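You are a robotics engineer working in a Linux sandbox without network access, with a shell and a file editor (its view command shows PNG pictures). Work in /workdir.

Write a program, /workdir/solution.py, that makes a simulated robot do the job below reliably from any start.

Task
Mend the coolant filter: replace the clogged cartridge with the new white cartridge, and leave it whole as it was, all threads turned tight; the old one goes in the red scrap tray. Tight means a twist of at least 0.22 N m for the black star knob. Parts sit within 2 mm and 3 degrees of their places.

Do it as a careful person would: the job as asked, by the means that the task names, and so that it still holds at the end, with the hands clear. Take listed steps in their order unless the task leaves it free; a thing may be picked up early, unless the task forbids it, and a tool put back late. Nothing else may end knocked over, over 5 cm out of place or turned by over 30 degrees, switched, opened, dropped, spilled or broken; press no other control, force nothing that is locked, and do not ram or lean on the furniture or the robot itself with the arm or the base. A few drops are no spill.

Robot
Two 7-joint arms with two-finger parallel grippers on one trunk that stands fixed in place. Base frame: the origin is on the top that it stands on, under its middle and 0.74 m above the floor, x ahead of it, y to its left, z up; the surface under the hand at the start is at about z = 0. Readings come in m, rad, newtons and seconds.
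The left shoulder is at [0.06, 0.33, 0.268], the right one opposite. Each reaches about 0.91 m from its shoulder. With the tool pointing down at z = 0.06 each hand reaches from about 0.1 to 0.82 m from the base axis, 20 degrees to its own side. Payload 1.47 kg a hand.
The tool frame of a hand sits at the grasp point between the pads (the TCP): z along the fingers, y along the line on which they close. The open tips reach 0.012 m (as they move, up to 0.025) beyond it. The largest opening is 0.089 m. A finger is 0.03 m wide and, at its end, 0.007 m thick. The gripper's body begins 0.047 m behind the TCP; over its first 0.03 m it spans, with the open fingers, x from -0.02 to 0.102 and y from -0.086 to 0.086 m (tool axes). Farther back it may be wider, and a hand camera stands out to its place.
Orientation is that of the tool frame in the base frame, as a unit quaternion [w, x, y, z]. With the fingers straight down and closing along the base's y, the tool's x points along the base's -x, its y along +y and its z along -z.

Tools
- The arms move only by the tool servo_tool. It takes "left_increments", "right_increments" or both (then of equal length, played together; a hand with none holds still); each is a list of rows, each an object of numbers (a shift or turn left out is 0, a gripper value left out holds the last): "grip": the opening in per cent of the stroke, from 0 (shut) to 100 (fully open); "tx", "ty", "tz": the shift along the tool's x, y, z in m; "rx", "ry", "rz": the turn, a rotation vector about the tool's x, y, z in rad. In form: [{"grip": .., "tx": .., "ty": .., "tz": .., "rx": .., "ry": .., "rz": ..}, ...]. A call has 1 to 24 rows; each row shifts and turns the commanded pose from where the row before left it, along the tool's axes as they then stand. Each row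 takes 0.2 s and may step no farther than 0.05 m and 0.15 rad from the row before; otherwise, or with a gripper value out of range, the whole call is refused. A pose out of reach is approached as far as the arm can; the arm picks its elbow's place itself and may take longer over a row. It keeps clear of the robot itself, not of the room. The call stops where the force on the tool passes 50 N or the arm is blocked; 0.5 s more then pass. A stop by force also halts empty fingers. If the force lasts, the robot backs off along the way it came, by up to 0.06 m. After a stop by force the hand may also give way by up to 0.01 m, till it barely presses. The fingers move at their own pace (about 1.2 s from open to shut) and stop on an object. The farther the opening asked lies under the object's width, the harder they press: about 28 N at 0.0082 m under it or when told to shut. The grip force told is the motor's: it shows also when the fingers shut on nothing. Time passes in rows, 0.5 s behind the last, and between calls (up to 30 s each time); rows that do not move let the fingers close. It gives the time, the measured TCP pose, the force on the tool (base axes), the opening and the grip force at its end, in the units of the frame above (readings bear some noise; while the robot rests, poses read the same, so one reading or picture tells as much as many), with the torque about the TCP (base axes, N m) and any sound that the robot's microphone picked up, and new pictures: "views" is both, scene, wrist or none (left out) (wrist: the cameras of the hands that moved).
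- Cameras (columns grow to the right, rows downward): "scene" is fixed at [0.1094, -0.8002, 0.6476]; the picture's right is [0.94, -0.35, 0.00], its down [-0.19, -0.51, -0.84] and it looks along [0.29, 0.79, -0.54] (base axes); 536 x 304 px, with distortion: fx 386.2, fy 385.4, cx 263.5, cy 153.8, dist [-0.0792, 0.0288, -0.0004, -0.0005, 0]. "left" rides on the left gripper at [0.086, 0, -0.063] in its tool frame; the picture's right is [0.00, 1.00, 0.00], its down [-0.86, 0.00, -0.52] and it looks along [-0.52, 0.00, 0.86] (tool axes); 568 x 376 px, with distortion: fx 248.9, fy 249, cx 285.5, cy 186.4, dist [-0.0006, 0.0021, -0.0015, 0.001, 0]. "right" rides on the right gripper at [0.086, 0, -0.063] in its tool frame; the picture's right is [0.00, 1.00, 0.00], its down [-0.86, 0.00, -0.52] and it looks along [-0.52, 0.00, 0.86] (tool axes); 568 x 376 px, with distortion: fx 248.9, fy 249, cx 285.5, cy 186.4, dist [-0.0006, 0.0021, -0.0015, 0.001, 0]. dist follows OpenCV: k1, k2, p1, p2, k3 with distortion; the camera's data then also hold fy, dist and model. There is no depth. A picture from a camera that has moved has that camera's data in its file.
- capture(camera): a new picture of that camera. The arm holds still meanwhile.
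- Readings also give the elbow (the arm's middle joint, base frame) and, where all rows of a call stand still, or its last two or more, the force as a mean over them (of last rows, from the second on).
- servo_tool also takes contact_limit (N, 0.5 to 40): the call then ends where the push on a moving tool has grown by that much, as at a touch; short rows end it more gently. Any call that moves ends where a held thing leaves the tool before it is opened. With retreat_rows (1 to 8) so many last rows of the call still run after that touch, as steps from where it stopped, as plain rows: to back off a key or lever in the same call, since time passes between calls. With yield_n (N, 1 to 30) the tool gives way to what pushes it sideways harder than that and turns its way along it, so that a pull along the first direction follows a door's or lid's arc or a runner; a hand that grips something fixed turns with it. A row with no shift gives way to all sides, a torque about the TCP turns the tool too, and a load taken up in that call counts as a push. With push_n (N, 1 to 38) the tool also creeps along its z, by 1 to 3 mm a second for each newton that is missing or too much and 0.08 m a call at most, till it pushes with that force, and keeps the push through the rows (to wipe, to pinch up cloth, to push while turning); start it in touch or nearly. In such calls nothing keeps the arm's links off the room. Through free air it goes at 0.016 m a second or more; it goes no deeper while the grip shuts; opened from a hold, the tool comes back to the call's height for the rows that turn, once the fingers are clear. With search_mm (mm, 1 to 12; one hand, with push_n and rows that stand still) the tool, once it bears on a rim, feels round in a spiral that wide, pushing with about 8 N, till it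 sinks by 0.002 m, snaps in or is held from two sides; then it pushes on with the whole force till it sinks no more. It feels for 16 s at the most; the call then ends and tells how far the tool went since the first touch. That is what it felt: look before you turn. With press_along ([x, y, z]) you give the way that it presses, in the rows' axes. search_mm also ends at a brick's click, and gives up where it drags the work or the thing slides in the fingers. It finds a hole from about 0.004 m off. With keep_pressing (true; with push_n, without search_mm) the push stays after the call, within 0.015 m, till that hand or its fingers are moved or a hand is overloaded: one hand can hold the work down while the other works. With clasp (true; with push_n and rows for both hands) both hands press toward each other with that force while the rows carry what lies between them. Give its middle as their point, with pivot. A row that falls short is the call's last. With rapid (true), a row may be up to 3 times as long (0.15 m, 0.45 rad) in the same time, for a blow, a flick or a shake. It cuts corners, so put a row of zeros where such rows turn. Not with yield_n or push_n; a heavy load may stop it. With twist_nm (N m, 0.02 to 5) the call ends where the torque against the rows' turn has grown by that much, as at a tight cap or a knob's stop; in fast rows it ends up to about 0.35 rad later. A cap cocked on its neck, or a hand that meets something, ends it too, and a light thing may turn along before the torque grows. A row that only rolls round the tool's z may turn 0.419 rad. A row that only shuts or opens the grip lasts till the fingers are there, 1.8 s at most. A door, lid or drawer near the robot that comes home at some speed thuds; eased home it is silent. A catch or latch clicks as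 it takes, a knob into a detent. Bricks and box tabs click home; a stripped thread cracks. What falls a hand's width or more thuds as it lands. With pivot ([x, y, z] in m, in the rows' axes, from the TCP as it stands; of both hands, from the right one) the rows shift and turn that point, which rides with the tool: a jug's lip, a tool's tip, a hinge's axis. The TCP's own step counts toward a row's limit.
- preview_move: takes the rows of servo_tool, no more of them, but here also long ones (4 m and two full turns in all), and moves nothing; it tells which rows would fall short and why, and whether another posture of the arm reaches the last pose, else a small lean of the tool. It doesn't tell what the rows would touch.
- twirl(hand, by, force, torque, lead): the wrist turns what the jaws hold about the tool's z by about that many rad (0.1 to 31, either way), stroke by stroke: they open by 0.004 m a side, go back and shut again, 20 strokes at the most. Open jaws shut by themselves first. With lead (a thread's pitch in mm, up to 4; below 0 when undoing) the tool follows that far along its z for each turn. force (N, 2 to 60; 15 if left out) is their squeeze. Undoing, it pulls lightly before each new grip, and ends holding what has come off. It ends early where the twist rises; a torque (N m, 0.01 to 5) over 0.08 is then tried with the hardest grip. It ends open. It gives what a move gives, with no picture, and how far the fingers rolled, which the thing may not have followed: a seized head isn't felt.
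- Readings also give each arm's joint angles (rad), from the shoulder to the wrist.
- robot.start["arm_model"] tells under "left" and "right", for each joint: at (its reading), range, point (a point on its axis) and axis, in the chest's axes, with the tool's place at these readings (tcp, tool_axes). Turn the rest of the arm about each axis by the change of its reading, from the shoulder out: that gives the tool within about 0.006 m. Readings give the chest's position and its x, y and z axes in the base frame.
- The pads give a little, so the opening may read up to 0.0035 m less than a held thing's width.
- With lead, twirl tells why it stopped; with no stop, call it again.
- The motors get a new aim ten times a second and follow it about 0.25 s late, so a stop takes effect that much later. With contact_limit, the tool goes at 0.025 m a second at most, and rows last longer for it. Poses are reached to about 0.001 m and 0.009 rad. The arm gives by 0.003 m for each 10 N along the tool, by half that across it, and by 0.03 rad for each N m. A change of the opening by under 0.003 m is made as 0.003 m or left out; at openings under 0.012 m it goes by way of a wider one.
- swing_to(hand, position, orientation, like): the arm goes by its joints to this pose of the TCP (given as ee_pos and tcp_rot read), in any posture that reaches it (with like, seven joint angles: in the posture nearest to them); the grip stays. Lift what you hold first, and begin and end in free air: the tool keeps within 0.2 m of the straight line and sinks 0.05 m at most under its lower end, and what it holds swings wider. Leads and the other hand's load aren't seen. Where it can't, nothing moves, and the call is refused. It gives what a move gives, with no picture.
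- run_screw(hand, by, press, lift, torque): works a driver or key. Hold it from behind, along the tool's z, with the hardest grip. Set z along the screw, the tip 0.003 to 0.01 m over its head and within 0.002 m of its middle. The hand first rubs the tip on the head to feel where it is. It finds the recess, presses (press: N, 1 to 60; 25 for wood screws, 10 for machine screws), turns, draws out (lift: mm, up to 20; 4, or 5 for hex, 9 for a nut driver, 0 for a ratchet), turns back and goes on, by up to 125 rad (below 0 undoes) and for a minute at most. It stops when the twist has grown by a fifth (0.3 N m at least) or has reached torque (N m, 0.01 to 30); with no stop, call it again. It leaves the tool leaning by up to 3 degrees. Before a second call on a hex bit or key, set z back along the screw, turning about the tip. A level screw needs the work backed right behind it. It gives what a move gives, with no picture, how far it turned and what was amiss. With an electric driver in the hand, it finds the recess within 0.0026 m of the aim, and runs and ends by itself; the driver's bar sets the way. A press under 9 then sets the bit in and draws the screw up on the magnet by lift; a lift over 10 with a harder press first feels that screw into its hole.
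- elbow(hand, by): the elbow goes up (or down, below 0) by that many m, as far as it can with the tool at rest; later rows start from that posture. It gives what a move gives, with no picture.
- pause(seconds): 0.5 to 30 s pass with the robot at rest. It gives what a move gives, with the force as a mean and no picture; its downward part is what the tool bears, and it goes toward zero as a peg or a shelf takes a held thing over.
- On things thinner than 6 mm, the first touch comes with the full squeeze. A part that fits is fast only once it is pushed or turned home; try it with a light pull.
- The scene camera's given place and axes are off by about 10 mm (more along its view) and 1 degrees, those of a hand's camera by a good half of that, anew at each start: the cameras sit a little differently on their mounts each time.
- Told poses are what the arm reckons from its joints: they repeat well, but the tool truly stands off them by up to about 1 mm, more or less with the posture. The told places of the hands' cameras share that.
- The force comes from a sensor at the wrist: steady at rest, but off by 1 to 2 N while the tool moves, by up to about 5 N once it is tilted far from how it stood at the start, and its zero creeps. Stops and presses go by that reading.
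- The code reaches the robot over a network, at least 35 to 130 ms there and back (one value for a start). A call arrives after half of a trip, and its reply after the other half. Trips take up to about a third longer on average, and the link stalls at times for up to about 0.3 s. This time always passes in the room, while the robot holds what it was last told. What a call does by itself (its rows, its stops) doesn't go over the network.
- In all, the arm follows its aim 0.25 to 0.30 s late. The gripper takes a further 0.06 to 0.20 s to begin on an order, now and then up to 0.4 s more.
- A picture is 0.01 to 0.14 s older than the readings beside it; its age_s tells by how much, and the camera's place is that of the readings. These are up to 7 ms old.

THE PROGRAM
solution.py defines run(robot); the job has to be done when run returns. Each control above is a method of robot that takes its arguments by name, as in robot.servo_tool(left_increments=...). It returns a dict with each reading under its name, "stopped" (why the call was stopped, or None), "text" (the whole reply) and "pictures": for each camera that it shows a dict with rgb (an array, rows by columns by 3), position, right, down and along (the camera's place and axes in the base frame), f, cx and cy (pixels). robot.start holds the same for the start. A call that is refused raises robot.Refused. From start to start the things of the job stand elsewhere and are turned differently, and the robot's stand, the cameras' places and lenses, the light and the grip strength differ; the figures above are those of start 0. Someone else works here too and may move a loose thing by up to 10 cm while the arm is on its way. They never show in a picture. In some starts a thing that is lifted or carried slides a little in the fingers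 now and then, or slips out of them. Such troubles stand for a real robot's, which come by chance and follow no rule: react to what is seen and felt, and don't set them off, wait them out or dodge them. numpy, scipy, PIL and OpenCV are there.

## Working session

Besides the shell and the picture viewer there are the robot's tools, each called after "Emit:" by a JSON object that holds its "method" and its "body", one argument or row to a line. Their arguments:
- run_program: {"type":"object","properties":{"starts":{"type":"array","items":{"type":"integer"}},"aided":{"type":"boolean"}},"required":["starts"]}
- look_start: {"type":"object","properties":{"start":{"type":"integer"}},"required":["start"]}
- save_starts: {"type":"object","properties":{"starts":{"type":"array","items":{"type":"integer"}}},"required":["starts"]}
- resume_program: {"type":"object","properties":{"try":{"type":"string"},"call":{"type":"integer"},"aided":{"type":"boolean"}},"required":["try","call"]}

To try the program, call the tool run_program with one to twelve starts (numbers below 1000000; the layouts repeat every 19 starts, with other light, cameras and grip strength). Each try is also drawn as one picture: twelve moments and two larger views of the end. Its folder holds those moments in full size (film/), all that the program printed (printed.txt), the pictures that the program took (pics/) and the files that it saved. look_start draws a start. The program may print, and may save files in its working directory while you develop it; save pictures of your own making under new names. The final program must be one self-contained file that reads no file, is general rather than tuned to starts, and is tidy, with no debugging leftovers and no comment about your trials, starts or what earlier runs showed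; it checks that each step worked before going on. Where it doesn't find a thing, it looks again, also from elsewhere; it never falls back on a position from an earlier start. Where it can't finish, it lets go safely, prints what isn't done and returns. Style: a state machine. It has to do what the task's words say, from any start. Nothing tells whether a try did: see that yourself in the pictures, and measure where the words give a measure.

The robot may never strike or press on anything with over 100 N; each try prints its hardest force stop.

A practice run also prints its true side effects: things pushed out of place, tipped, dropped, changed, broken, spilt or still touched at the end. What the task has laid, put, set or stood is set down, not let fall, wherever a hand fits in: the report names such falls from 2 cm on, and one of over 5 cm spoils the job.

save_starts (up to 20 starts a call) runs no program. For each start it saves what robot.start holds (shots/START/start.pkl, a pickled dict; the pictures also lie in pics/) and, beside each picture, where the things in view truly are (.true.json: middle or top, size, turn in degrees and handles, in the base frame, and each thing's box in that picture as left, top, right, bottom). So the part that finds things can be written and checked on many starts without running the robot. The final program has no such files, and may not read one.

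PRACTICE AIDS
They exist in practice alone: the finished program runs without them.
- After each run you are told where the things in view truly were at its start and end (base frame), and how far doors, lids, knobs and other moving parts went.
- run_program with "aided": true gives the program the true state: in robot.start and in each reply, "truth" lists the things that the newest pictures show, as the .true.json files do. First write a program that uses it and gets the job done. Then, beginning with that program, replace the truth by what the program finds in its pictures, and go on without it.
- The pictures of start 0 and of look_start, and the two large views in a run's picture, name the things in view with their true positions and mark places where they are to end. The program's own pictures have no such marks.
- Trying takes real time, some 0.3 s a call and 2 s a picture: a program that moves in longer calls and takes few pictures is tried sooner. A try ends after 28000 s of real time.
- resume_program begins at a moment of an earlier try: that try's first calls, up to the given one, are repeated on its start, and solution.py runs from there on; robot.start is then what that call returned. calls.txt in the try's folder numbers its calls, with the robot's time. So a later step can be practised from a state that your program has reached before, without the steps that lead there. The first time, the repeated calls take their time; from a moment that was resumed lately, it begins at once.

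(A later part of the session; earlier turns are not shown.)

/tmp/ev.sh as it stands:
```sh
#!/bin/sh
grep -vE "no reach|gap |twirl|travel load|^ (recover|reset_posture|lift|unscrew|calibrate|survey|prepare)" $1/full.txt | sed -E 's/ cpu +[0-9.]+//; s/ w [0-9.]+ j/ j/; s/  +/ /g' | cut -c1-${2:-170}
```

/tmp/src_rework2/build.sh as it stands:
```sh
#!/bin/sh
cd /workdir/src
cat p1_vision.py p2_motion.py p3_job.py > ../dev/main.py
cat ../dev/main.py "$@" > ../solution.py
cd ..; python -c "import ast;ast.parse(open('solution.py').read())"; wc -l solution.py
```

```bash
cd /workdir; sed -n 1,300p src/p1_vision.py
```

```text
"""Replaces the cartridge of the coolant filter, using the right arm and its hand camera.

The filter is a stack on a threaded rod: cartridge, retainer, housing and star knob. The state
machine in Job takes it apart, puts the clogged cartridge in the tray and builds it up again.
"""
import math
from contextlib import suppress
from dataclasses import dataclass, field, replace
from functools import cached_property, lru_cache, reduce

import cv2
import numpy as np
from scipy.optimize import least_squares
from scipy.spatial.transform import Rotation

UP = np.array([0.0, 0.0, 1.0])


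class Setback(Exception):
    """A step did not work out."""


class OutOfReach(Setback):
    """The arm can't get there from its present posture."""


# ---------------------------------------------------------------------------- geometry

def turn(rotvec):
    return Rotation.from_rotvec(rotvec).as_matrix()


def wrap(angle):
    return (angle + math.pi) % (2 * math.pi) - math.pi


def toward(angle):
    return np.array([math.cos(angle), math.sin(angle), 0.0])


def apart(a, b):
    """The distance between two places, seen from above."""
    return math.hypot(a[0] - b[0], a[1] - b[1])


def level_grid(low, high, cell, z=0.0):
    x, y = np.meshgrid(np.arange(low[0], high[0], cell), np.arange(low[1], high[1], cell), indexing='ij')
    return np.dstack([x, y, np.full_like(x, z)])


class Pose:
    """A frame: its origin p and its axes, the columns of R."""

    def __init__(self, p, R=None):
        self.p = np.array(p, float)
        self.R = np.eye(3) if R is None else R

    def __matmul__(self, other):
        return Pose(self.outer(other.p), self.R @ other.R)

    @property
    def axis(self):
        return self.R[:, 2]

    @property
    def tilt(self):
        return math.acos(np.clip(self.R[2, 2], -1, 1))

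    def inverse(self):
        return Pose(-self.R.T @ self.p, self.R.T)

    def outer(self, points):
        return points @ self.R.T + self.p

    def inner(self, points):
        return (points - self.p) @ self.R

    def nudged(self, twist):
        return Pose(self.p + twist[:3], turn(twist[3:]) @ self.R)

    def twist_to(self, other):
        return np.r_[other.p - self.p, Rotation.from_matrix(other.R @ self.R.T).as_rotvec()]


# ---------------------------------------------------------------------------- the parts

ANGLES = np.linspace(0, 2 * math.pi, 60, endpoint=False)
CIRCLE = np.stack([np.cos(ANGLES), np.sin(ANGLES), 0 * ANGLES], 1)
LOBE = 2 * math.pi / 5


def rims(*circles, notch=0.0):
    """Points on circles (radius, height in mm) round the z axis, notched five times for a star."""
    dip = notch * (1 - np.cos(5 * ANGLES))[:, None] / 2
    return np.concatenate([CIRCLE * (r - dip) + UP * z for r, z in circles]) / 1000


@dataclass
class Hold:
    """A way to pinch a part: how far up its axis, how wide it is there, and what ledge the fingers stay above."""
    height: float
    width: float
    ledge: float = 0.0


@dataclass
class Shape:
    """A part's looks: convex pieces (tone, points) and round marks (tone, radius, height, side) on its ends.

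    It can rest at the tilts in rests (degrees), and rights itself from a lean of up to steady (rad).
    """
    tone: str
    pieces: list
    marks: list
    rests: tuple
    steady: float
    standing: Hold
    lying: Hold
    inverted: Hold
    star: bool = False

    @cached_property
    def points(self):
        return np.concatenate([points for _, points in self.pieces])

    @property
    def height(self):
        return self.points[:, 2].max()

    @property
    def radius(self):
        return self.points[:, 0].max()

    def middle(self, pose):
        return pose.outer(UP * self.height / 2)

    def hold(self, pose):
        return self.standing if pose.tilt < 0.35 else self.inverted if pose.tilt > 2.9 else self.lying

    def resting(self, xy, floor, tilt=0.0, heading=0.0):
        """The pose with the part's middle over xy and its top tilted toward the heading."""
        R = turn(UP * heading) @ turn([0, tilt, 0])
        return Pose([*(xy[:2] - R[:2, 2] * self.height / 2), floor - (self.points @ R[2]).min()], R)


KNOB = Shape(
    'dark',
    [('dark', rims((9.1, 0), (9.1, 12))), ('dark', rims((16.5, 11.2), (18.3, 13), (18.3, 21.1), (16.5, 22.9), notch=4))],
    [('yellow', 5.8, 23, 1)],
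    (0, 51, 90, 180), 0.45, Hold(0.0166, 0.034), Hold(0.017, 0.034), Hold(0.003, 0.018, 0.011), star=True)
HOUSING = Shape(
    'blue',
    [('blue', rims((27.8, 0), (27.8, 84.4), (24.1, 88.4)))],
    [('dark', 4.4, 88.5, 1), ('dark', 25, 0, -1)],
    (0, 90, 180), 0.4, Hold(0.0664, 0.056), Hold(0.05, 0.056), Hold(0.022, 0.056))
RETAINER = Shape(
    'yellow',
    [('yellow', rims((8, 0), (8, 5.4))), ('yellow', rims((17.8, 5.4), (17.8, 9.3))),
     ('yellow', rims((10.6, 9.3), (10.6, 20.4), (9.6, 21.4)))],
    [('dark', 4.3, 21.2, 1), ('dark', 4.3, 0, -1)],
    (0, 121, 180), 0.9, Hold(0.0215, 0.022, 0.009), Hold(0.0075, 0.036), Hold(0.0075, 0.036))
CARTRIDGE = Shape(
    'dark',
    [('dark', rims((20.9, 0), (20.9, 4.6))), (None, rims((20, 4.6), (20, 59.4))), ('dark', rims((20.9, 59.4), (20.9, 64)))],
    [('dark', 8.8, 64, 1), ('dark', 8.8, 0, -1)],
    (0, 90), 0.45, Hold(0.052, 0.041), Hold(0.034, 0.041), Hold(0.012, 0.041))

BASE_TOP = 0.042
ROD_TIP = 0.143
KNOB_TOP = 0.154
PITCH_MM = 1.25
TIGHT = 0.4
PROOF = 0.3
TRAY_SIZE = np.array([0.17, 0.13])
TRAY_RIM = 0.035
TRAY_FLOOR = 0.004


@dataclass(eq=False)
class Part:
    """A loose part. Its place is 'rod', 'bench', 'tray', 'hand' or 'lost'; seat is its height on the rod."""
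    name: str
    shape: Shape
    seat: float
    place: str = 'rod'
    pose: Pose = None
    yaw: float = None
    seat_yaw: float = None
    missed_at: list = field(default_factory=list)

    @property
    def points(self):
        return self.pose.outer(self.shape.points)

    @property
    def middle(self):
        return self.shape.middle(self.pose)

    @property
    def top(self):
        return self.points[:, 2].max()

    @property
    def yaws(self):
        """The headings of the hand at which the fingers close square on the part."""
        R, hold = self.pose.R, self.shape.hold(self.pose)
        if hold is self.shape.lying:
            return math.atan2(R[1, 2], R[0, 2]) + np.array([0, math.pi])
        if hold is self.shape.standing and self.shape.star:
            return math.atan2(R[1, 0], R[0, 0]) + np.arange(10) * LOBE / 2
        return (self.yaw or 0.0) + ANGLES[::3]

    def miss(self):
        self.place = 'lost'
        self.missed_at.append(self.middle)

    def misses(self, pose):
        """How often the part could not be taken at that place."""
        return sum(apart(place, self.shape.middle(pose)) < 0.02 for place in self.missed_at)


# ---------------------------------------------------------------------------- the hand's camera

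SHARP = 0.04


def fingertip(opening):
    """How far the tips reach past the TCP: they swing back as the fingers open."""
    return np.interp(opening, [0.0, 0.02, 0.042, 0.056, 0.072, 0.089], [0.025, 0.025, 0.024, 0.0216, 0.018, 0.012])


def finger_boxes(opening):
    tip, inside = fingertip(opening), opening / 2
    boxes = []
    for half, near, far, back, front in ((0.016, -0.0005, 0.008, -0.06, 0.001), (0.016, 0.0, 0.014, -0.06, -0.018),
                                         (0.019, 0.004, 0.028, -0.09, -0.04), (0.019, 0.0, 0.055, -0.12, -0.06)):
        low, high = np.array([-half, inside + near, tip + back]), np.array([half, inside + far, tip + front])
        boxes += [(low, high), (low * [1, -1, 1], high * [1, -1, 1])]
    return boxes


def picture_pose(picture):
    axes = np.column_stack([picture['right'], picture['down'], picture['along']])
    return Pose(picture['position'], Rotation.from_matrix(axes).as_matrix())


def sample(image, uv):
    flat = uv.reshape(-1, uv.shape[-2], 2).astype(np.float32)
    return cv2.remap(image, flat, None, cv2.INTER_LINEAR).reshape(uv.shape[:-1] + image.shape[2:])


class Camera:
    """Where the camera sits on the tool, as told and as measured, and how the bare bench looks to it."""

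    def __init__(self, told):
        self.told = self.mount = told
        self.grey = None

    def balance(self, views):
        self.grey = np.median(np.concatenate([view.picture['rgb'][40:230, 150:420].reshape(-1, 3) for view in views]), 0)

    def calibrate(self, sightings, point):
        """Fits the mount and the place of one point to its pixels in several views. Gives the point, or None if too few agree."""
        def misses(x):
            self.mount = self.told.nudged(x[:6])
            return np.array([view.project(point + [*x[6:], 0]) - uv for view, uv in sightings])

        while len(sightings) >= 7:
            best = least_squares(lambda x: np.r_[misses(x).ravel() / 0.3, x[:6] / 0.01], np.zeros(8), x_scale=0.001, loss='soft_l1').x
            sizes = np.linalg.norm(misses(best), axis=1)
            if sizes.max() < 2.0:
                return point + [*best[6:], 0]
            sightings = [sighting for sighting, size in zip(sightings, sizes) if size < sizes.max()]
        self.mount = self.told
        return None


class View:
    """A picture, with the tool's pose and opening when it was taken."""

    def __init__(self, camera, picture, tool, opening):
        self.camera, self.picture, self.tool, self.opening = camera, picture, tool, opening

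    @property
    def eye(self):
        return self.tool @ self.camera.mount

    @property
    @lru_cache(maxsize=2)
    def rgb(self):
        return (self.picture['rgb'] / self.camera.grey).astype(np.float32)

    @property
    @lru_cache(maxsize=2)
    def light(self):
        return cv2.GaussianBlur(self.rgb.max(2), (0, 0), 3) + 0.15

    @cached_property
    def bare(self):
        """255 where the picture shows the bare bench: wide, smooth and grey."""
```

```bash
cd /workdir; sed -n 300,580p src/p1_vision.py
```

```text
        """255 where the picture shows the bare bench: wide, smooth and grey."""
        rgb = cv2.GaussianBlur(self.rgb, (0, 0), 1.2)
        level = rgb.mean(2)
        grey = (np.ptp(rgb, axis=2) < 0.1 * level + 0.02) & (level > 0.5) & (level < 1.45)
        smooth = np.hypot(*np.gradient(level)) < 0.035 * level
        mask = cv2.morphologyEx((grey & smooth).astype(np.uint8), cv2.MORPH_OPEN, np.ones((5, 5)))
        count, labels, stats, _ = cv2.connectedComponentsWithStats(mask, connectivity=4)
        return np.uint8(255) * ((stats[:, cv2.CC_STAT_AREA] > 8000) & (np.arange(count) > 0))[labels]

    def project(self, points):
        local = self.eye.inner(points)
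        x, y = np.moveaxis(local[..., :2] / np.maximum(local[..., 2:], 0.01), -1, 0)
        lens = self.picture
        k1, k2, p1, p2, _ = lens['dist']
        rr = np.minimum(x * x + y * y, 3.0)
        radial = 1 + k1 * rr + k2 * rr * rr
        u = x * radial + 2 * p1 * x * y + p2 * (rr + 2 * x * x)
        v = y * radial + 2 * p2 * x * y + p1 * (rr + 2 * y * y)
        return np.stack([u * lens['f'] + lens['cx'], v * lens['fy'] + lens['cy']], -1)

    def shows(self, points):
        """Tells for each point whether it lies in the picture and clear of the fingers."""
        uv = self.project(points)
        shown = np.all((uv > 3) & (uv < np.array(self.picture['rgb'].shape[1::-1]) - 4), -1)
        eye = self.camera.mount.p
        rays = self.tool.inner(points) - eye
        rays[np.abs(rays) < 1e-9] = 1e-9
        for low, high in finger_boxes(self.opening):
            a, b = (low - eye) / rays, (high - eye) / rays
            enter, leave = np.minimum(a, b).max(-1), np.maximum(a, b).min(-1)
            shown &= ~((enter < leave) & (enter < 1) & (leave > 0))
        return shown

    def shows_bare(self, points):
        return self.shows(points) & (sample(self.bare, self.project(points)) > 127)

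    def tone(self, name):
        red, green, blue = np.moveaxis(self.rgb, -1, 0)
        return {'dark': -self.rgb.max(2), 'blue': blue - red, 'yellow': green - blue}[name]

    @lru_cache(maxsize=8)
    def slopes(self, name, blur):
        return np.dstack(np.gradient(cv2.GaussianBlur(self.tone(name), (0, 0), blur))[::-1]) * max(1.0, blur)

    def contrast(self, name, uv, normals, blur=0.7):
        """How steeply a tone falls off along the normals."""
        return -(sample(self.slopes(name, blur), uv) * normals).sum(-1)

    def brightness(self, uv):
        return np.maximum(sample(self.light, uv), 0.15)


# ---------------------------------------------------------------------------- finding things in pictures

def outline(shape, pose, view, spacing=3.0):
    """The edges that a part should show: a list of (tone, points, outward normals in the picture)."""
    eye = view.eye.p
    bodies = [(tone, pose.outer(points)) for tone, points in shape.pieces]
    for tone, radius, height, side in shape.marks:
        points = pose.outer(rims((radius, height)))
        sight = eye - points[0]
        if side * (sight @ pose.axis) > 0.25 * np.linalg.norm(sight):
            bodies.append((tone, points))
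    hulls = []
    for tone, points in bodies:
        uv = view.project(points)
        order = cv2.convexHull(uv.astype(np.float32), returnPoints=False)[:, 0]
        sides = np.roll(uv[order], -1, 0) - uv[order]
        lengths = np.linalg.norm(sides, axis=1) + 1e-9
        hulls.append((tone, points[order], uv[order], lengths, sides[:, ::-1] * [1, -1] / lengths[:, None]))
    edges = []
    for i, (tone, corners, _, lengths, normals) in enumerate(hulls):
        if tone is None:
            continue
        ends = np.cumsum(lengths)
        along = np.linspace(0, ends[-1], int(np.clip(ends[-1] / spacing, 12, 400)), endpoint=False)
        k = np.searchsorted(ends, along)
        rest = ((ends[k] - along) / lengths[k])[:, None]
        points = corners[k] * rest + np.roll(corners, -1, 0)[k] * (1 - rest)
        keep = np.ones(len(points), bool)
        for j in (i - 1, i + 1):
            if 0 <= j and max(i, j) < len(shape.pieces):
                other, _, other_uv, _, other_normals = hulls[j]
                free = ((view.project(points)[:, None] - other_uv) * other_normals).sum(2).max(1) > 0.3
                if other != tone:
                    free |= (pose.inner(points)[:, :2] * ((eye - points) @ pose.R)[:, :2]).sum(1) > 0
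                keep &= free
        if keep.any():
            edges.append((tone, points[keep], normals[k][keep]))
    return edges


def edge_offsets(view, tone, uv, normals, reach):
    """For each point the offset (px) and the contrast of the best edge along its normal."""
    steps = np.arange(-reach - 0.5, reach + 0.6, 0.5)
    contrast = view.contrast(tone, uv[:, None] + steps[:, None] * normals[:, None], normals[:, None])
    contrast /= view.brightness(uv)[:, None]
    middle = contrast[:, 1:-1]
    peaks = np.where((middle >= contrast[:, :-2]) & (middle > contrast[:, 2:]), middle, 0)
    k = (peaks * np.exp(-0.5 * (steps[1:-1] / reach) ** 2)).argmax(1)
    row = np.arange(len(uv))
    before, at, after = contrast[row, k], contrast[row, k + 1], contrast[row, k + 2]
    shift = np.clip(0.5 * (after - before) / np.maximum(2 * at - before - after, 1e-6), -1, 1)
    return steps[k + 1] + 0.5 * shift, peaks[row, k]


def fit(shape, guess, view, freedom, reaches=(5, 4, 3, 2, 2), shown=0.6):
    """Moves a part's pose till its outline lies on the picture's edges.

    The rows of freedom are the twists that the pose may take, each as long as is to be expected.
    Gives the share of the outline that was found, of which at least `shown` counts, and the pose.
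    """
    amounts, pose, share = np.zeros(len(freedom)), guess, 0.0
    for reach in reaches:
        slopes, offsets, contrasts, total = [], [], [], 0
        for tone, points, normals in outline(shape, pose, view):
            total += len(points)
            keep = view.shows(points)
            if keep.any():
                points, normals = points[keep], normals[keep]
                uv = view.project(points)
                moves = freedom[:, None, :3] + np.cross(freedom[:, None, 3:], points - pose.p)
                slopes.append(((view.project(points + 0.01 * moves) - uv) * normals).sum(2).T / 0.01)
                offset, contrast = edge_offsets(view, tone, uv, normals, reach)
                offsets.append(offset)
                contrasts.append(contrast)
        if not slopes:
            return 0.0, pose
        slopes, offsets = np.concatenate(slopes), np.concatenate(offsets)
        trust = np.clip(np.concatenate(contrasts) / SHARP, 0, 1)
        step = np.zeros(len(freedom))
        for _ in range(4):
            weighted = slopes.T * trust ** 2 / (1 + ((offsets - slopes @ step) / (0.35 * reach)) ** 2) ** 2
            step = np.linalg.solve(weighted @ slopes + np.eye(len(step)), weighted @ offsets - amounts)
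        amounts += step
        pose = guess.nudged(amounts @ freedom)
        share = float(np.sum(trust * np.exp(-0.5 * (offsets - slopes @ step) ** 2)) / max(len(trust), shown * total))
    return share, pose


def about(point, pose, shifts, turns):
    """Twists for a pose: plain shifts, and turns round a point."""
    return np.array([np.r_[shift, 0, 0, 0] for shift in shifts] + [np.r_[np.cross(w, pose.p - point), w] for w in turns])


def sliding(shape, pose):
    """The freedom of a part that rests on a level surface."""
    shifts, turns = [[0.006, 0, 0], [0, 0.006, 0]], [0.3 * UP]
    if shape.hold(pose) is shape.lying:
        shifts.append(0.001 * UP)
        turns += [0.05 * np.cross(UP, pose.axis), 0.3 * pose.axis]
    return about(shape.middle(pose), pose, shifts, turns)


def blobs(view, shape, around, span, z):
    """The places on a level where the picture shows patches of a part's tone and size, the plainest first."""
    cell = 0.004
    grid = level_grid(around[:2] - span, around[:2] + span, cell, z)
    seen = view.shows(grid).astype(np.float32)
    image = -np.log(view.rgb.max(2) + 0.1) if shape.tone == 'dark' else view.tone(shape.tone) / view.light
    value = sample(image, view.project(grid))

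    def mean(width):
        return cv2.GaussianBlur(value * seen, (0, 0), width / cell) / (cv2.GaussianBlur(seen, (0, 0), width / cell) + 1e-3)

    response = (mean(0.4 * shape.radius) - mean(1.5 * shape.radius)) * seen
    peaks = (response == cv2.dilate(response, np.ones((9, 9)))) & (response > 0.05)
    return grid[peaks][np.argsort(-response[peaks])]


def match(shape, view, place, floor, rests):
    """Tries the ways that a part can rest near a place, and gives the likeliest poses."""
    span = min(0.036, 0.6 * shape.height)
    shifts = level_grid([-span, -span], [span + 1e-6, span + 1e-6], 0.003).reshape(-1, 1, 3)
    scale = view.picture['f'] / np.linalg.norm(place - view.eye.p)
    found = []
    for tilt in rests:
        headings = range(0, 360, 15) if tilt % 180 else range(0, 72, 18) if shape.star else [0]
        scored = []
        for heading in headings:
            pose = shape.resting(place, floor, math.radians(tilt), math.radians(heading))
            hits = []
            for tone, points, normals in outline(shape, pose, view, 0.004 * scale):
                uv = view.project(points + shifts)
                contrast = view.contrast(tone, uv, normals, max(1, round(0.0015 * scale))) / view.brightness(uv)
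                hits.append(np.clip(contrast / (1.5 * SHARP), -0.5, 1))
            score = np.concatenate(hits, 1).mean(1)
            scored.append((score.max(), Pose(pose.p + shifts[score.argmax(), 0], pose.R)))
        found += best_first(scored)[:4 if tilt % 180 else 1]
    poses = [pose for score, pose in found if score > 0.3]
    if shape.star:
        poses += [pose @ Pose([0, 0, 0], turn(UP * LOBE / 2)) for pose in poses if shape.hold(pose) is shape.lying]
    return poses


def best_first(scored):
    return sorted(scored, key=lambda entry: -entry[0])


def find(shape, view, around, span, floor_at, rests, count):
    """The likely poses of a part, as (share of its outline found, pose). floor_at gives None where it can't be."""
    places = blobs(view, shape, around, span, (floor_at(around) or 0.0) + 0.7 * shape.height)
    places = [place for place in places if floor_at(place) is not None][:count]
    guesses = [guess for place in places for guess in match(shape, view, place, floor_at(place), rests)]
    found = [fit(shape, guess, view, sliding(shape, guess)) for guess in guesses]
    return best_first((share, pose) for share, pose in found if floor_at(shape.middle(pose)) is not None)


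def agreed(shape, finds, tolerance):
    """Ranks the finds of several views by the shares of the two views that show them best."""
    def alike(a, b):
        return apart(shape.middle(a), shape.middle(b)) < tolerance and abs(a.tilt - b.tilt) < 0.3

    ranked = []
    for found in finds:
        for share, pose in found:
            others = [s for other in finds if other is not found for s, p in other if alike(pose, p)]
            ranked.append((share + min(share, max(others, default=0.0)), pose))
    return best_first(ranked)


def brass_ring(view, near):
    """The pixel at the middle of the brass insert in the knob on top of the housing, or None."""
    housings = find(replace(HOUSING, marks=[]), view, near, 0.08, lambda place: BASE_TOP, (0,), 3)
    if not housings:
        return None
    spokes, axis = CIRCLE[::2], housings[0][1].p[:2]
    places = level_grid(axis - 0.012, axis + 0.012, 0.0005, KNOB_TOP).reshape(-1, 1, 3)
    yellow = view.tone('yellow')
    inner, outer = (sample(yellow, view.project(places + radius * spokes)) for radius in (0.0048, 0.009))
    score = np.minimum(inner, 0.5).mean(1) - np.abs(outer).mean(1)
    middle, radius = places[score.argmax(), 0].copy(), 0.0056
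    steps = np.linspace(-0.002, 0.002, 41)
    for _ in range(4):
        uv = view.project(middle + spokes[:, None] * (radius + steps)[:, None])
        normals = uv[:, -1] - uv[:, 0]
        normals /= np.linalg.norm(normals, axis=1)[:, None]
        edges = steps[view.contrast('yellow', uv, normals[:, None]).argmax(1)]
        change = np.linalg.lstsq(np.c_[spokes[:, :2], np.ones(len(spokes))], edges, rcond=None)[0]
        middle[:2] += change[:2]
        radius += change[2]
    sound = score.max() > 0.05 and 0.0045 < radius < 0.0072 and view.shows(middle + 0.006 * spokes).all()
    return view.project(middle) if sound else None


def is_clogged(view, pose):
    """Tells whether a cartridge's pleats are brown; None if too little of them shows."""
    points = pose.outer(rims((20, 15), (20, 25), (20, 35), (20, 45)))
    sight = view.eye.p - points
    facing = (sight * ((pose.inner(points) * [1, 1, 0]) @ pose.R.T)).sum(1) > 0.003 * np.linalg.norm(sight, axis=1)
    points = points[facing & view.shows(points)]
    if len(points) < 10:
        return None
    red, _, blue = np.median(sample(view.rgb, view.project(points)), 0)
    return bool(red - blue > 0.28 * (red + blue))


def find_tray(views, around, span):
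    """The pose of the red tray, or None."""
    cell = 0.005
    grid = level_grid(around[:2] - span, around[:2] + span, cell, TRAY_RIM - 0.005)
    evidence = np.zeros(grid.shape[:2], np.float32)
    for view in views:
        red, green, blue = np.moveaxis(sample(view.rgb, view.project(grid)), -1, 0)
        evidence += view.shows(grid) & (red > 2 * np.maximum(green, blue)) & (red > 0.2)
        evidence -= 2 * view.shows_bare(grid)
    evidence = np.clip(evidence, -1, 1)
    offsets = level_grid([-0.11, -0.11], [0.111, 0.111], cell)
    pull = 0.02 * np.linalg.norm(grid[..., :2] - around[:2], axis=2) / span
    found = []
    for angle in np.radians(range(0, 180, 6)):
        R = turn(UP * angle)
        inside = np.all(np.abs(offsets @ R)[..., :2] < TRAY_SIZE / 2, -1).astype(np.float32)
        score = cv2.filter2D(evidence, -1, inside / inside.sum(), borderType=cv2.BORDER_CONSTANT) - pull
        found.append((score.max(), Pose(grid.reshape(-1, 3)[score.argmax()] * [1, 1, 0], R)))
    score, pose = best_first(found)[0]
    return pose if score > 0.25 else None
```

```bash
cd /workdir; src/build.sh dbg.py x_drop.py; cd dev && timeout 500 python smoke.py 2>&1 | tail -20; free -m; ps aux --sort=-rss | head -5
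```

```text
1700 solution.py
star knob 0 grasp pitch 0.0 release 0.0 -> rest 0 0 hover cpu 0.1
star knob 51 grasp pitch 0.26 release 0.89 -> rest 0 0 hover cpu 0.0
star knob 90 grasp pitch 0.26 release 1.13 -> rest 0 0 hover cpu 0.0
star knob 180 grasp pitch -0.5 release 1.07 -> rest 90 90 hover cpu 0.2
housing 0 grasp pitch 0.0 release 0.0 -> rest 0 0 hover cpu 0.1
housing 90 grasp pitch 0.26 release 0.0 -> rest 90 90 hover cpu 0.0
housing 180 grasp pitch -0.5 release 1.07 -> rest 90 90 hover cpu 0.2
retainer 0 grasp pitch 0.0 release 0.0 -> rest 0 0 hover cpu 0.1
retainer 121 grasp pitch 0.26 release 1.13 -> rest 0 0 hover cpu 0.0
retainer 180 grasp pitch 0.0 release 1.03 -> rest 121 121 hover cpu 0.2
clogged cartridge 0 grasp pitch 0.0 release 0.0 -> rest 0 0 hover cpu 0.1
clogged cartridge 90 grasp pitch 0.0 release 1.13 -> rest 0 0 hover cpu 0.0
               total        used        free      shared  buff/cache   available
Mem:            3984         365        3315          13         543        3619
Swap:              0           0           0
USER       PID %CPU %MEM    VSZ   RSS TTY      STAT START   TIME COMMAND
root         1  0.6  0.3  66332 14368 ?        S<Ll 11:42   3:23 /process_api --firecracker-init --addr 0.0.0.0:2024 --max-ws-buffer-size 32768 --block-local-connections --log-vsock-port 5002 --control-vsock-port 5001 --listen-vsock-port 2024 --tcp-readiness-only --auth-required
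agent     2333  0.0  0.1   7112  4236 ?        R    20:36   0:00 ps aux --sort=-rss
agent      445  0.0  0.0   6248  3684 ?        Ss   11:42   0:00 bash /dev/fd/3
```

Emit:
{"method": "run_program", "body": {
  "starts": [224,225,226,227,228,229,230,231,232,233,234,235],
  "aided": true
}}

```text
start 224: the program ran to its end; ended at 942 s after 342 calls; force stops 0; side effects: none; picture: runs/031_start224/film.png
truly, at the start (base frame, m): white cartridge middle [0.369, -0.164, 0.032], turned -96.0 degrees; blue filter housing middle [0.26, -0.1, 0.087], turned -90.0 degrees; black star knob middle [0.26, -0.1, 0.143], turned -90.0 degrees; scrap top [0.363, 0.135, 0.004], turned -98.0 degrees; leaflet middle [0.586, -0.195, 0.133], turned -99.0 degrees; red scrap tray middle [0.363, 0.135, 0.018], turned -98.0 degrees
truly, at the end (base frame, m): white cartridge middle [0.26, -0.1, 0.074], turned -63.0 degrees; blue filter housing middle [0.26, -0.1, 0.087], turned -171.0 degrees; black star knob middle [0.26, -0.1, 0.142], turned -144.0 degrees; clogged cartridge middle [0.366, 0.135, 0.036], turned -72.0 degrees; scrap top [0.363, 0.135, 0.004], turned -98.0 degrees; leaflet middle [0.586, -0.195, 0.133], turned -99.0 degrees
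housing: it did not come to rest where it should
housing: it slipped out of the fingers
retainer: it slipped out of the fingers
retainer: it is no longer between the fingers
Done: the new cartridge is in, the knob is tight and the clogged cartridge is in the tray.

start 225: the program ran to its end; ended at 982 s after 371 calls; force stops 0; side effects: none; picture: runs/031_start225/film.png
truly, at the start (base frame, m): white cartridge middle [0.366, 0.0, 0.032], turned -83.0 degrees; blue filter housing middle [0.26, -0.05, 0.087], turned -90.0 degrees; black star knob middle [0.26, -0.05, 0.143], turned -90.0 degrees; scrap top [0.273, 0.248, 0.004], turned -52.0 degrees; red scrap tray middle [0.273, 0.248, 0.018], turned -52.0 degrees; leaflet middle [0.628, -0.147, 0.133], turned -109.0 degrees
truly, at the end (base frame, m): white cartridge middle [0.26, -0.05, 0.074], turned -81.0 degrees; blue filter housing middle [0.26, -0.05, 0.087], turned 63.0 degrees; black star knob middle [0.26, -0.05, 0.142], turned -143.0 degrees; clogged cartridge middle [0.275, 0.245, 0.036], turned -77.0 degrees; scrap top [0.273, 0.248, 0.004], turned -52.0 degrees
star knob: it slipped out of the fingers
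star knob: it is no longer between the fingers
housing: it slipped out of the fingers
housing: it slipped out of the fingers
clogged cartridge: it slipped out of the fingers
Done: the new cartridge is in, the knob is tight and the clogged cartridge is in the tray.

start 226: the program ran to its end; ended at 1225 s after 477 calls; force stops 0; side effects: none; picture: runs/031_start226/film.png
truly, at the start (base frame, m): white cartridge middle [0.189, -0.167, 0.032], turned 46.0 degrees; blue filter housing middle [0.26, 0.0, 0.087], turned -90.0 degrees; black star knob middle [0.26, 0.0, 0.143], turned -90.0 degrees; scrap top [0.235, 0.165, 0.004], turned -91.0 degrees; red scrap tray middle [0.235, 0.165, 0.018], turned -91.0 degrees; leaflet middle [0.631, 0.029, 0.133], turned -86.0 degrees
truly, at the end (base frame, m): blue filter housing middle [0.26, 0.0, 0.087], turned 65.0 degrees; black star knob middle [0.26, 0.0, 0.142], turned -126.0 degrees; clogged cartridge middle [0.239, 0.166, 0.036], turned -91.0 degrees; scrap top [0.235, 0.165, 0.004], turned -91.0 degrees; red scrap tray middle [0.235, 0.165, 0.018], turned -91.0 degrees
housing: it slipped out of the fingers
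housing: there is no clear way to the place
housing: there is no clear way to the place
housing: there is no clear way to the place
retainer: it slipped out of the fingers
retainer: it slipped out of the fingers
Done: the new cartridge is in, the knob is tight and the clogged cartridge is in the tray.

start 227: the program ran to its end; ended at 1114 s after 432 calls; force stops 0; side effects: none; picture: runs/031_start227/film.png
truly, at the start (base frame, m): white cartridge middle [0.025, -0.19, 0.032], turned -69.0 degrees; blue filter housing middle [0.21, 0.0, 0.087], turned -90.0 degrees; black star knob middle [0.21, 0.0, 0.143], turned -90.0 degrees; scrap top [0.284, 0.251, 0.004], turned -115.0 degrees; leaflet middle [0.507, -0.139, 0.133], turned -91.0 degrees; red scrap tray middle [0.284, 0.251, 0.018], turned -115.0 degrees
truly, at the end (base frame, m): blue filter housing middle [0.21, 0.001, 0.087], turned -107.0 degrees; black star knob middle [0.21, 0.0, 0.142], turned -58.0 degrees; clogged cartridge middle [0.285, 0.25, 0.036], turned -90.0 degrees; scrap top [0.284, 0.251, 0.004], turned -115.0 degrees; leaflet middle [0.507, -0.139, 0.133], turned -91.0 degrees
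new cartridge: it slipped out of the fingers
new cartridge: it slipped out of the fingers
housing: it slipped out of the fingers
Done: the new cartridge is in, the knob is tight and the clogged cartridge is in the tray.

start 228: the program ran to its end; ended at 750 s after 240 calls; force stops 0; side effects: none; picture: runs/031_start228/film.png
truly, at the start (base frame, m): white cartridge middle [0.13, -0.182, 0.032], turned -103.0 degrees; blue filter housing middle [0.21, -0.05, 0.087], turned -90.0 degrees; black star knob middle [0.21, -0.05, 0.143], turned -90.0 degrees; scrap top [0.309, 0.129, 0.004], turned -104.0 degrees; leaflet middle [0.578, -0.14, 0.133], turned -86.0 degrees; red scrap tray middle [0.309, 0.129, 0.018], turned -104.0 degrees
truly, at the end (base frame, m): blue filter housing middle [0.21, -0.049, 0.087], turned -90.0 degrees; black star knob middle [0.21, -0.05, 0.142], turned -122.0 degrees; clogged cartridge middle [0.31, 0.13, 0.036], turned -90.0 degrees; scrap top [0.309, 0.129, 0.004], turned -104.0 degrees; red scrap tray middle [0.309, 0.129, 0.018], turned -104.0 degrees
Done: the new cartridge is in, the knob is tight and the clogged cartridge is in the tray.

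start 229: the program ran to its end; ended at 2282 s after 631 calls; force stops 0; side effects: none; picture: runs/031_start229/film.png
truly, at the start (base frame, m): white cartridge middle [0.084, 0.04, 0.032], turned -68.0 degrees; blue filter housing middle [0.21, 0.0, 0.087], turned -90.0 degrees; black star knob middle [0.21, 0.0, 0.143], turned -90.0 degrees; scrap top [0.294, 0.18, 0.004], turned -75.0 degrees; leaflet middle [0.514, -0.098, 0.133], turned -95.0 degrees; red scrap tray middle [0.294, 0.18, 0.018], turned -75.0 degrees
truly, at the end (base frame, m): white cartridge middle [0.084, 0.04, 0.032], turned -68.0 degrees; blue filter housing middle [0.21, 0.0, 0.087], turned -90.0 degrees; black star knob middle [0.221, -0.011, 0.143], turned -56.0 degrees; scrap top [0.294, 0.18, 0.004], turned -75.0 degrees; red scrap tray middle [0.294, 0.18, 0.018], turned -75.0 degrees; leaflet middle [0.514, -0.098, 0.133], turned -95.0 degrees
star knob: it slipped out of the fingers
star knob: there is no clear way to the place
star knob: there is no clear way to the place
star knob: there is no clear way to the place
star knob: it is not where it was expected
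star knob: there is no clear way to the place
star knob: there is no clear way to the place
star knob: it is not where it was expected
Not done: star knob off the filter, housing off the filter, retainer off the filter, clogged cartridge into the tray, new cartridge onto the filter, retainer onto the filter, housing onto the filter, star knob onto the filter, knob tightened.

start 230: the program ran to its end; ended at 760 s after 241 calls; force stops 0; side effects: none; picture: runs/031_start230/film.png
truly, at the start (base frame, m): white cartridge middle [0.26, -0.307, 0.032], turned -78.0 degrees; blue filter housing middle [0.26, -0.05, 0.087], turned -90.0 degrees; black star knob middle [0.26, -0.05, 0.143], turned -90.0 degrees; scrap top [0.245, 0.246, 0.004], turned -125.0 degrees; leaflet middle [0.552, -0.049, 0.133], turned -78.0 degrees; red scrap tray middle [0.245, 0.246, 0.018], turned -125.0 degrees
truly, at the end (base frame, m): white cartridge middle [0.26, -0.05, 0.074], turned -41.0 degrees; blue filter housing middle [0.261, -0.05, 0.087], turned -90.0 degrees; black star knob middle [0.26, -0.05, 0.142], turned -163.0 degrees; clogged cartridge middle [0.245, 0.245, 0.036], turned -72.0 degrees; scrap top [0.245, 0.246, 0.004], turned -125.0 degrees; leaflet middle [0.552, -0.049, 0.133], turned -78.0 degrees
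Done: the new cartridge is in, the knob is tight and the clogged cartridge is in the tray.

start 231: the program ran to its end; ended at 946 s after 433 calls; force stops 0; side effects: none; picture: runs/031_start231/film.png
truly, at the start (base frame, m): white cartridge middle [0.152, -0.206, 0.032], turned -123.0 degrees; blue filter housing middle [0.26, -0.05, 0.087], turned -90.0 degrees; black star knob middle [0.26, -0.05, 0.143], turned -90.0 degrees; scrap top [0.158, 0.122, 0.004], turned -111.0 degrees; leaflet middle [0.605, -0.063, 0.133], turned -111.0 degrees; red scrap tray middle [0.158, 0.122, 0.018], turned -111.0 degrees
truly, at the end (base frame, m): white cartridge middle [0.152, -0.206, 0.032], turned -123.0 degrees; yellow retainer middle [0.34, -0.38, 0.014], turned 49.0 degrees; blue filter housing middle [0.316, -0.238, 0.045], turned -127.0 degrees; black star knob middle [0.42, 0.041, 0.012], turned -109.0 degrees; clogged cartridge middle [0.26, -0.05, 0.074], turned -90.0 degrees; scrap top [0.158, 0.122, 0.004], turned -111.0 degrees; ear defenders middle [0.67, -0.55, 0.041], turned -80.0 degrees; leaflet middle [0.605, -0.063, 0.133], turned -111.0 degrees
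retainer: it slipped out of the fingers
retainer: it slipped out of the fingers
retainer: it slipped out of the fingers
retainer: the fingers met something on the way down
retainer: it is not where it was expected
Not done: retainer off the filter, clogged cartridge into the tray, new cartridge onto the filter, retainer onto the filter, housing onto the filter, star knob onto the filter, knob tightened.

start 232: the program ran to its end; ended at 969 s after 362 calls; force stops 0; side effects: none; picture: runs/031_start232/film.png
truly, at the start (base frame, m): white cartridge middle [0.22, -0.274, 0.032], turned -176.0 degrees; blue filter housing middle [0.26, -0.15, 0.087], turned -90.0 degrees; black star knob middle [0.26, -0.15, 0.143], turned -90.0 degrees; scrap top [0.306, 0.047, 0.004], turned -122.0 degrees; leaflet middle [0.549, -0.056, 0.133], turned -97.0 degrees; red scrap tray middle [0.306, 0.047, 0.018], turned -122.0 degrees
truly, at the end (base frame, m): white cartridge middle [0.26, -0.15, 0.074], turned -140.0 degrees; blue filter housing middle [0.26, -0.149, 0.087], turned -90.0 degrees; black star knob middle [0.26, -0.15, 0.142], turned -128.0 degrees; clogged cartridge middle [0.305, 0.046, 0.036], turned -72.0 degrees; scrap top [0.306, 0.047, 0.004], turned -122.0 degrees; leaflet middle [0.549, -0.056, 0.133], turned -97.0 degrees; red scrap tray middle [0.306, 0.047, 0.018], turned -122.0 degrees
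retainer: it slipped out of the fingers
retainer: it is no longer between the fingers
retainer: it slipped out of the fingers
retainer: it slipped out of the fingers
Done: the new cartridge is in, the knob is tight and the clogged cartridge is in the tray.

start 233: the program ran to its end; ended at 1588 s after 679 calls; force stops 0; side effects: none; picture: runs/031_start233/film.png
truly, at the start (base frame, m): white cartridge middle [0.282, -0.161, 0.032], turned -173.0 degrees; blue filter housing middle [0.21, -0.15, 0.087], turned -90.0 degrees; black star knob middle [0.21, -0.15, 0.143], turned -90.0 degrees; scrap top [0.173, 0.123, 0.004], turned -124.0 degrees; leaflet middle [0.482, -0.186, 0.133], turned -71.0 degrees
truly, at the end (base frame, m): white cartridge middle [0.21, -0.15, 0.074], turned -13.0 degrees; blue filter housing middle [0.211, -0.15, 0.087], turned -68.0 degrees; black star knob middle [0.21, -0.15, 0.142], turned -64.0 degrees; clogged cartridge middle [0.176, 0.125, 0.036], turned -54.0 degrees; scrap top [0.173, 0.123, 0.004], turned -124.0 degrees; leaflet middle [0.482, -0.186, 0.133], turned -71.0 degrees
star knob: it slipped out of the fingers
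star knob: it slipped out of the fingers
retainer: it slipped out of the fingers
retainer: it is not where it was expected
retainer: there is no clear way to the place
retainer: there is no clear way to the place
housing: it slipped out of the fingers
housing: it slipped out of the fingers
Done: the new cartridge is in, the knob is tight and the clogged cartridge is in the tray.

start 234: the program ran to its end; ended at 2139 s after 1107 calls; force stops 0; side effects: none; picture: runs/031_start234/film.png
truly, at the start (base frame, m): white cartridge middle [0.327, -0.203, 0.032], turned 91.0 degrees; blue filter housing middle [0.26, -0.05, 0.087], turned -90.0 degrees; black star knob middle [0.26, -0.05, 0.143], turned -90.0 degrees; scrap top [0.216, 0.19, 0.004], turned -53.0 degrees; leaflet middle [0.56, 0.078, 0.133], turned -109.0 degrees; red scrap tray middle [0.216, 0.19, 0.018], turned -53.0 degrees
truly, at the end (base frame, m): white cartridge middle [0.26, -0.05, 0.074], turned 110.0 degrees; yellow retainer middle [-0.045, 0.283, 0.011], turned 168.0 degrees; blue filter housing middle [0.34, -0.34, 0.045], turned -144.0 degrees; black star knob middle [0.461, -0.242, 0.012], turned -108.0 degrees; clogged cartridge middle [0.216, 0.19, 0.036], turned -73.0 degrees; scrap top [0.216, 0.19, 0.004], turned -53.0 degrees; blue soft jaw middle [0.51, -0.67, 0.012], turned -83.0 degrees; ear defenders middle [0.67, -0.55, 0.041], turned -80.0 degrees
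star knob: it slipped out of the fingers
retainer: it slipped out of the fingers
retainer: it slipped out of the fingers
retainer: it slipped out of the fingers
retainer: it slipped out of the fingers
retainer: it is not where it was expected
retainer: there is no clear way to the place
retainer: there is no clear way to the place
retainer: there is no clear way to the place
retainer: there is no clear way to the place
retainer: it is nowhere in sight
retainer: there is no clear way to the place
retainer: there is no clear way to the place
retainer: it is nowhere in sight
retainer: there is no clear way to the place
retainer: there is no clear way to the place
retainer: it is nowhere in sight
Not done: retainer onto the filter, housing onto the filter, star knob onto the filter, knob tightened.

start 235: the program ran to its end; ended at 1513 s after 662 calls; force stops 0; side effects: none; picture: runs/031_start235/film.png
truly, at the start (base frame, m): white cartridge middle [0.24, -0.295, 0.032], turned 111.0 degrees; blue filter housing middle [0.26, -0.15, 0.087], turned -90.0 degrees; black star knob middle [0.26, -0.15, 0.143], turned -90.0 degrees; scrap top [0.148, 0.119, 0.004], turned -96.0 degrees; leaflet middle [0.535, -0.171, 0.133], turned -110.0 degrees; red scrap tray middle [0.148, 0.119, 0.018], turned -96.0 degrees
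truly, at the end (base frame, m): blue filter housing middle [0.26, -0.15, 0.087], turned -45.0 degrees; black star knob middle [0.26, -0.15, 0.142], turned -131.0 degrees; leaflet middle [0.558, -0.181, 0.133], turned -104.0 degrees
housing: it slipped out of the fingers
retainer: it slipped out of the fingers
retainer: it is not where it was expected
retainer: it is not where it was expected
retainer: it is not where it was expected
clogged cartridge: it slipped out of the fingers
clogged cartridge: it is not where it was expected
Done: the new cartridge is in, the knob is tight and the clogged cartridge is in the tray.
```

```bash
cd /workdir/runs; /tmp/ev.sh 031_start231 190 | tail -70
```

```text
 locate retainer t 626 [ 0.37 -0.253 0.124 -1.409 1.134] j [0.3, 0.2, -0.7, 2.5, 1.0, 1.5, -2.8]
 hover [ 0.362 -0.238 0.057 -0.358 0. ] room -7
 DRAW retainer [ 0.369 -0.243 0.014] hand [29.1, -21.2]
 draw_clear retainer t 643 [ 0.398 -0.264 0.142 -0.358 -0.002] j [0.4, -0.3, -0.2, 2.6, -0.1, 0.8, -2.5]
 hover [ 0.4 -0.275 0.026 -1.405 1.13 ] room 15
 spot #50 [ 0.369 -0.243 0.014] tilt 121.7 err [-0.4, -0.0, 0.1] true tilt 122 share 0.83
 hover [ 0.37 -0.254 0.026 -1.399 1.13 ] room -20
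 spot #51 [ 0.369 -0.243 0.014] tilt 122.4 err [-0.3, 0.1, -0.2] true tilt 122 share 0.90
 locate retainer t 659 [ 0.371 -0.254 0.126 -1.396 1.129] j [0.3, 0.2, -0.7, 2.5, 1.0, 1.5, -2.8]
 hover [ 0.37 -0.254 0.025 -1.412 1.13 ] room -20
 grasp retainer t 663 [ 0.37 -0.254 0.111 -1.411 1.13 ] j [0.3, 0.2, -0.7, 2.5, 1.0, 1.5, -2.8]
retainer: the fingers met something on the way down
 locate retainer t 670 [ 0.37 -0.254 0.25 -1.411 1.13 ] j [0.3, -0.2, -0.7, 2.4, 0.8, 1.6, -2.4]
 ranked 1.70 [ 0.368 -0.243 0.014] tilt 122.3 err [-0.6, -0.0, 0.2] true tilt 122
 search retainer t 688 [ 0.369 -0.243 0.24 -5.166 0.349] j [-0.2, -0.4, 0.6, 2.3, -0.1, 1.4, 2.4]
 hover [ 0.369 -0.25 0.03 -1.424 0.8 ] room -21
 spot #55 [ 0.369 -0.243 0.014] tilt 122.4 err [-0.5, 0.0, 0.1] true tilt 122 share 0.95
 locate retainer t 705 [ 0.369 -0.25 0.126 -1.424 0.801] j [0.4, -0.1, -0.6, 2.6, 0.8, 1.1, -2.4]
 hover [ 0.362 -0.238 0.057 -0.356 0. ] room -7
 DRAW retainer [ 0.369 -0.243 0.014] hand [29.1, -21.2]
 draw_clear retainer t 722 [ 0.398 -0.265 0.14 -0.353 0.002] j [0.5, -0.3, -0.3, 2.6, -0.1, 0.8, -2.5]
 hover [ 0.398 -0.267 0.03 -4.545 -0.5 ] room 12
 spot #56 [ 0.369 -0.243 0.014] tilt 122.1 err [-0.3, -0.4, 0.3] true tilt 122 share 0.84
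 hover [ 0.369 -0.246 0.03 -4.548 -0.5 ] room -23
 spot #57 [ 0.369 -0.243 0.014] tilt 121.5 err [-0.1, -0.1, 0.1] true tilt 122 share 0.63
 locate retainer t 738 [ 0.369 -0.246 0.126 -4.547 -0.501] j [-0.1, -0.3, 0.1, 2.7, 0.6, 1.0, 0.9]
 hover [ 0.362 -0.238 0.057 -0.349 0. ] room -6
 DRAW retainer [ 0.369 -0.243 0.014] hand [29.1, -21.2]
 draw_clear retainer t 759 [ 0.399 -0.265 0.14 -0.352 -0.002] j [0.6, -0.3, -0.4, 2.6, -0.2, 0.8, -2.5]
 hover [ 0.399 -0.267 0.03 -4.537 -0.5 ] room 12
 spot #58 [ 0.369 -0.243 0.014] tilt 121.6 err [-0.3, 0.3, 0.0] true tilt 122 share 0.84
 hover [ 0.369 -0.246 0.03 -4.543 -0.5 ] room -23
 spot #59 [ 0.369 -0.243 0.014] tilt 121.6 err [-0.1, 0.4, -0.1] true tilt 122 share 0.62
 locate retainer t 775 [ 0.369 -0.246 0.126 -4.543 -0.5 ] j [0.0, -0.3, -0.0, 2.7, 0.6, 0.9, 1.0]
 hover [ 0.362 -0.238 0.057 -0.351 0. ] room -6
 DRAW retainer [ 0.369 -0.243 0.014] hand [29.1, -21.2]
 draw_clear retainer t 800 [ 0.399 -0.264 0.098 -0.352 0.001] j [0.7, -0.2, -0.5, 2.7, -0.2, 0.7, -2.5]
 hover [ 0.399 -0.267 0.03 -4.54 -0.5 ] room 12
 spot #60 NONE true [0.386, -0.256, 0.015] tilt 135 
 locate retainer t 814 [ 0.399 -0.267 0.118 -4.54 -0.501] j [0.1, -0.1, -0.1, 2.6, 0.6, 0.9, 0.9]
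retainer: it is not where it was expected
 locate retainer t 821 [ 0.399 -0.266 0.25 -4.54 -0.501] j [0.0, -0.4, -0.1, 2.4, 0.5, 1.3, 1.1]
 ranked 1.30 [ 0.385 -0.257 0.014] tilt 122.0 err [-0.9, -1.3, -0.6] true tilt 135
 search retainer t 846 [ 0.398 -0.264 0.24 -5.046 0.351] j [-0.0, -0.3, 0.4, 2.3, -0.2, 1.4, 2.3]
 hover [ 0.384 -0.258 0.03 -2.781 0.26 ] room -12
 spot #64 [ 0.384 -0.257 0.014] tilt 123.3 err [-2.3, -0.9, -0.7] true tilt 135 share 0.66
 locate retainer t 856 [ 0.384 -0.258 0.126 -2.782 0.259] j [0.5, -0.5, -0.4, 2.9, -0.3, 0.5, 0.0]
 hover [ 0.381 -0.255 0.057 -3.429 0. ] room 10
 DRAW retainer [ 0.384 -0.257 0.014] hand [21.2, -29.1]
 draw_clear retainer t 872 [ 0.409 -0.291 0.11 -3.427 0.001] j [0.4, -0.2, -0.3, 2.6, -0.1, 0.7, 0.5]
 hover [ 0.404 -0.286 0.03 -2.906 0.26 ] room 6
 spot #65 [ 0.363 -0.264 0.011] tilt 180.0 err [-0.9, 0.2, -0.3] true tilt 180 share 0.90
 hover [ 0.365 -0.265 0.029 -3.534 -0.26 ] room 6
 spot #66 [ 0.363 -0.264 0.011] tilt 180.0 err [-1.2, 0.2, -0.3] true tilt 180 share 0.85
 locate retainer t 883 [ 0.365 -0.265 0.121 -3.534 -0.26 ] j [0.4, -0.2, -0.3, 2.6, 0.1, 1.0, 0.5]
 hover [ 0.365 -0.265 0.029 -3.534 -0.26 ] room 6
 grasp retainer t 891 [ 0.364 -0.264 0.029 -3.534 -0.261] j [0.4, 0.1, -0.3, 2.6, 0.2, 0.7, 0.3]
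 hover [ 0.425 -0.355 0.028 -1.257 0.768] room 86
 spot #68 [ 0.413 -0.324 0.011] tilt 180.0 err [-0.6, -0.4, -0.3] true tilt 180 share 0.92
 set_down retainer t 911 [ 0.425 -0.355 0.078 -1.258 0.765] j [1.6, -0.7, -2.0, 2.3, -0.0, 1.1, -2.1]
 hover [ 0.413 -0.324 0.028 -1.257 0. ] room 14
 spot #69 [ 0.413 -0.324 0.011] tilt 180.0 err [-0.6, -0.3, -0.3] true tilt 180 share 0.93
 locate retainer t 916 [ 0.413 -0.325 0.078 -1.256 0.001] j [1.0, -0.2, -1.0, 2.6, -0.3, 0.6, -1.7]
 hover [ 0.413 -0.324 0.028 -1.257 0. ] room 14
 grasp retainer t 923 [ 0.413 -0.324 0.028 -1.256 0.001] j [1.0, 0.1, -1.0, 2.7, 0.2, 0.4, -2.0]
 hover [ 0.348 -0.392 0.025 -0.942 1.031] room 34
 spot #71 [ 0.34 -0.38 0.014] tilt 122.2 err [0.0, 0.2, 0.3] true tilt 122 share 0.97
 set_down retainer t 936 [ 0.348 -0.391 0.076 -0.944 1.028] j [1.7, -0.8, -2.1, 2.1, -0.1, 1.5, -2.4]
Not done: retainer off the filter, clogged cartridge into the tray, new cartridge onto the filter, retainer onto the filter, housing onto the filter, star knob onto the filter, knob tightene
 give_up retainer t 946 [ 0.348 -0.391 0.25 -0.946 1.03 ] j [1.4, -0.5, -1.8, 2.0, 0.2, 1.9, -2.4]
```

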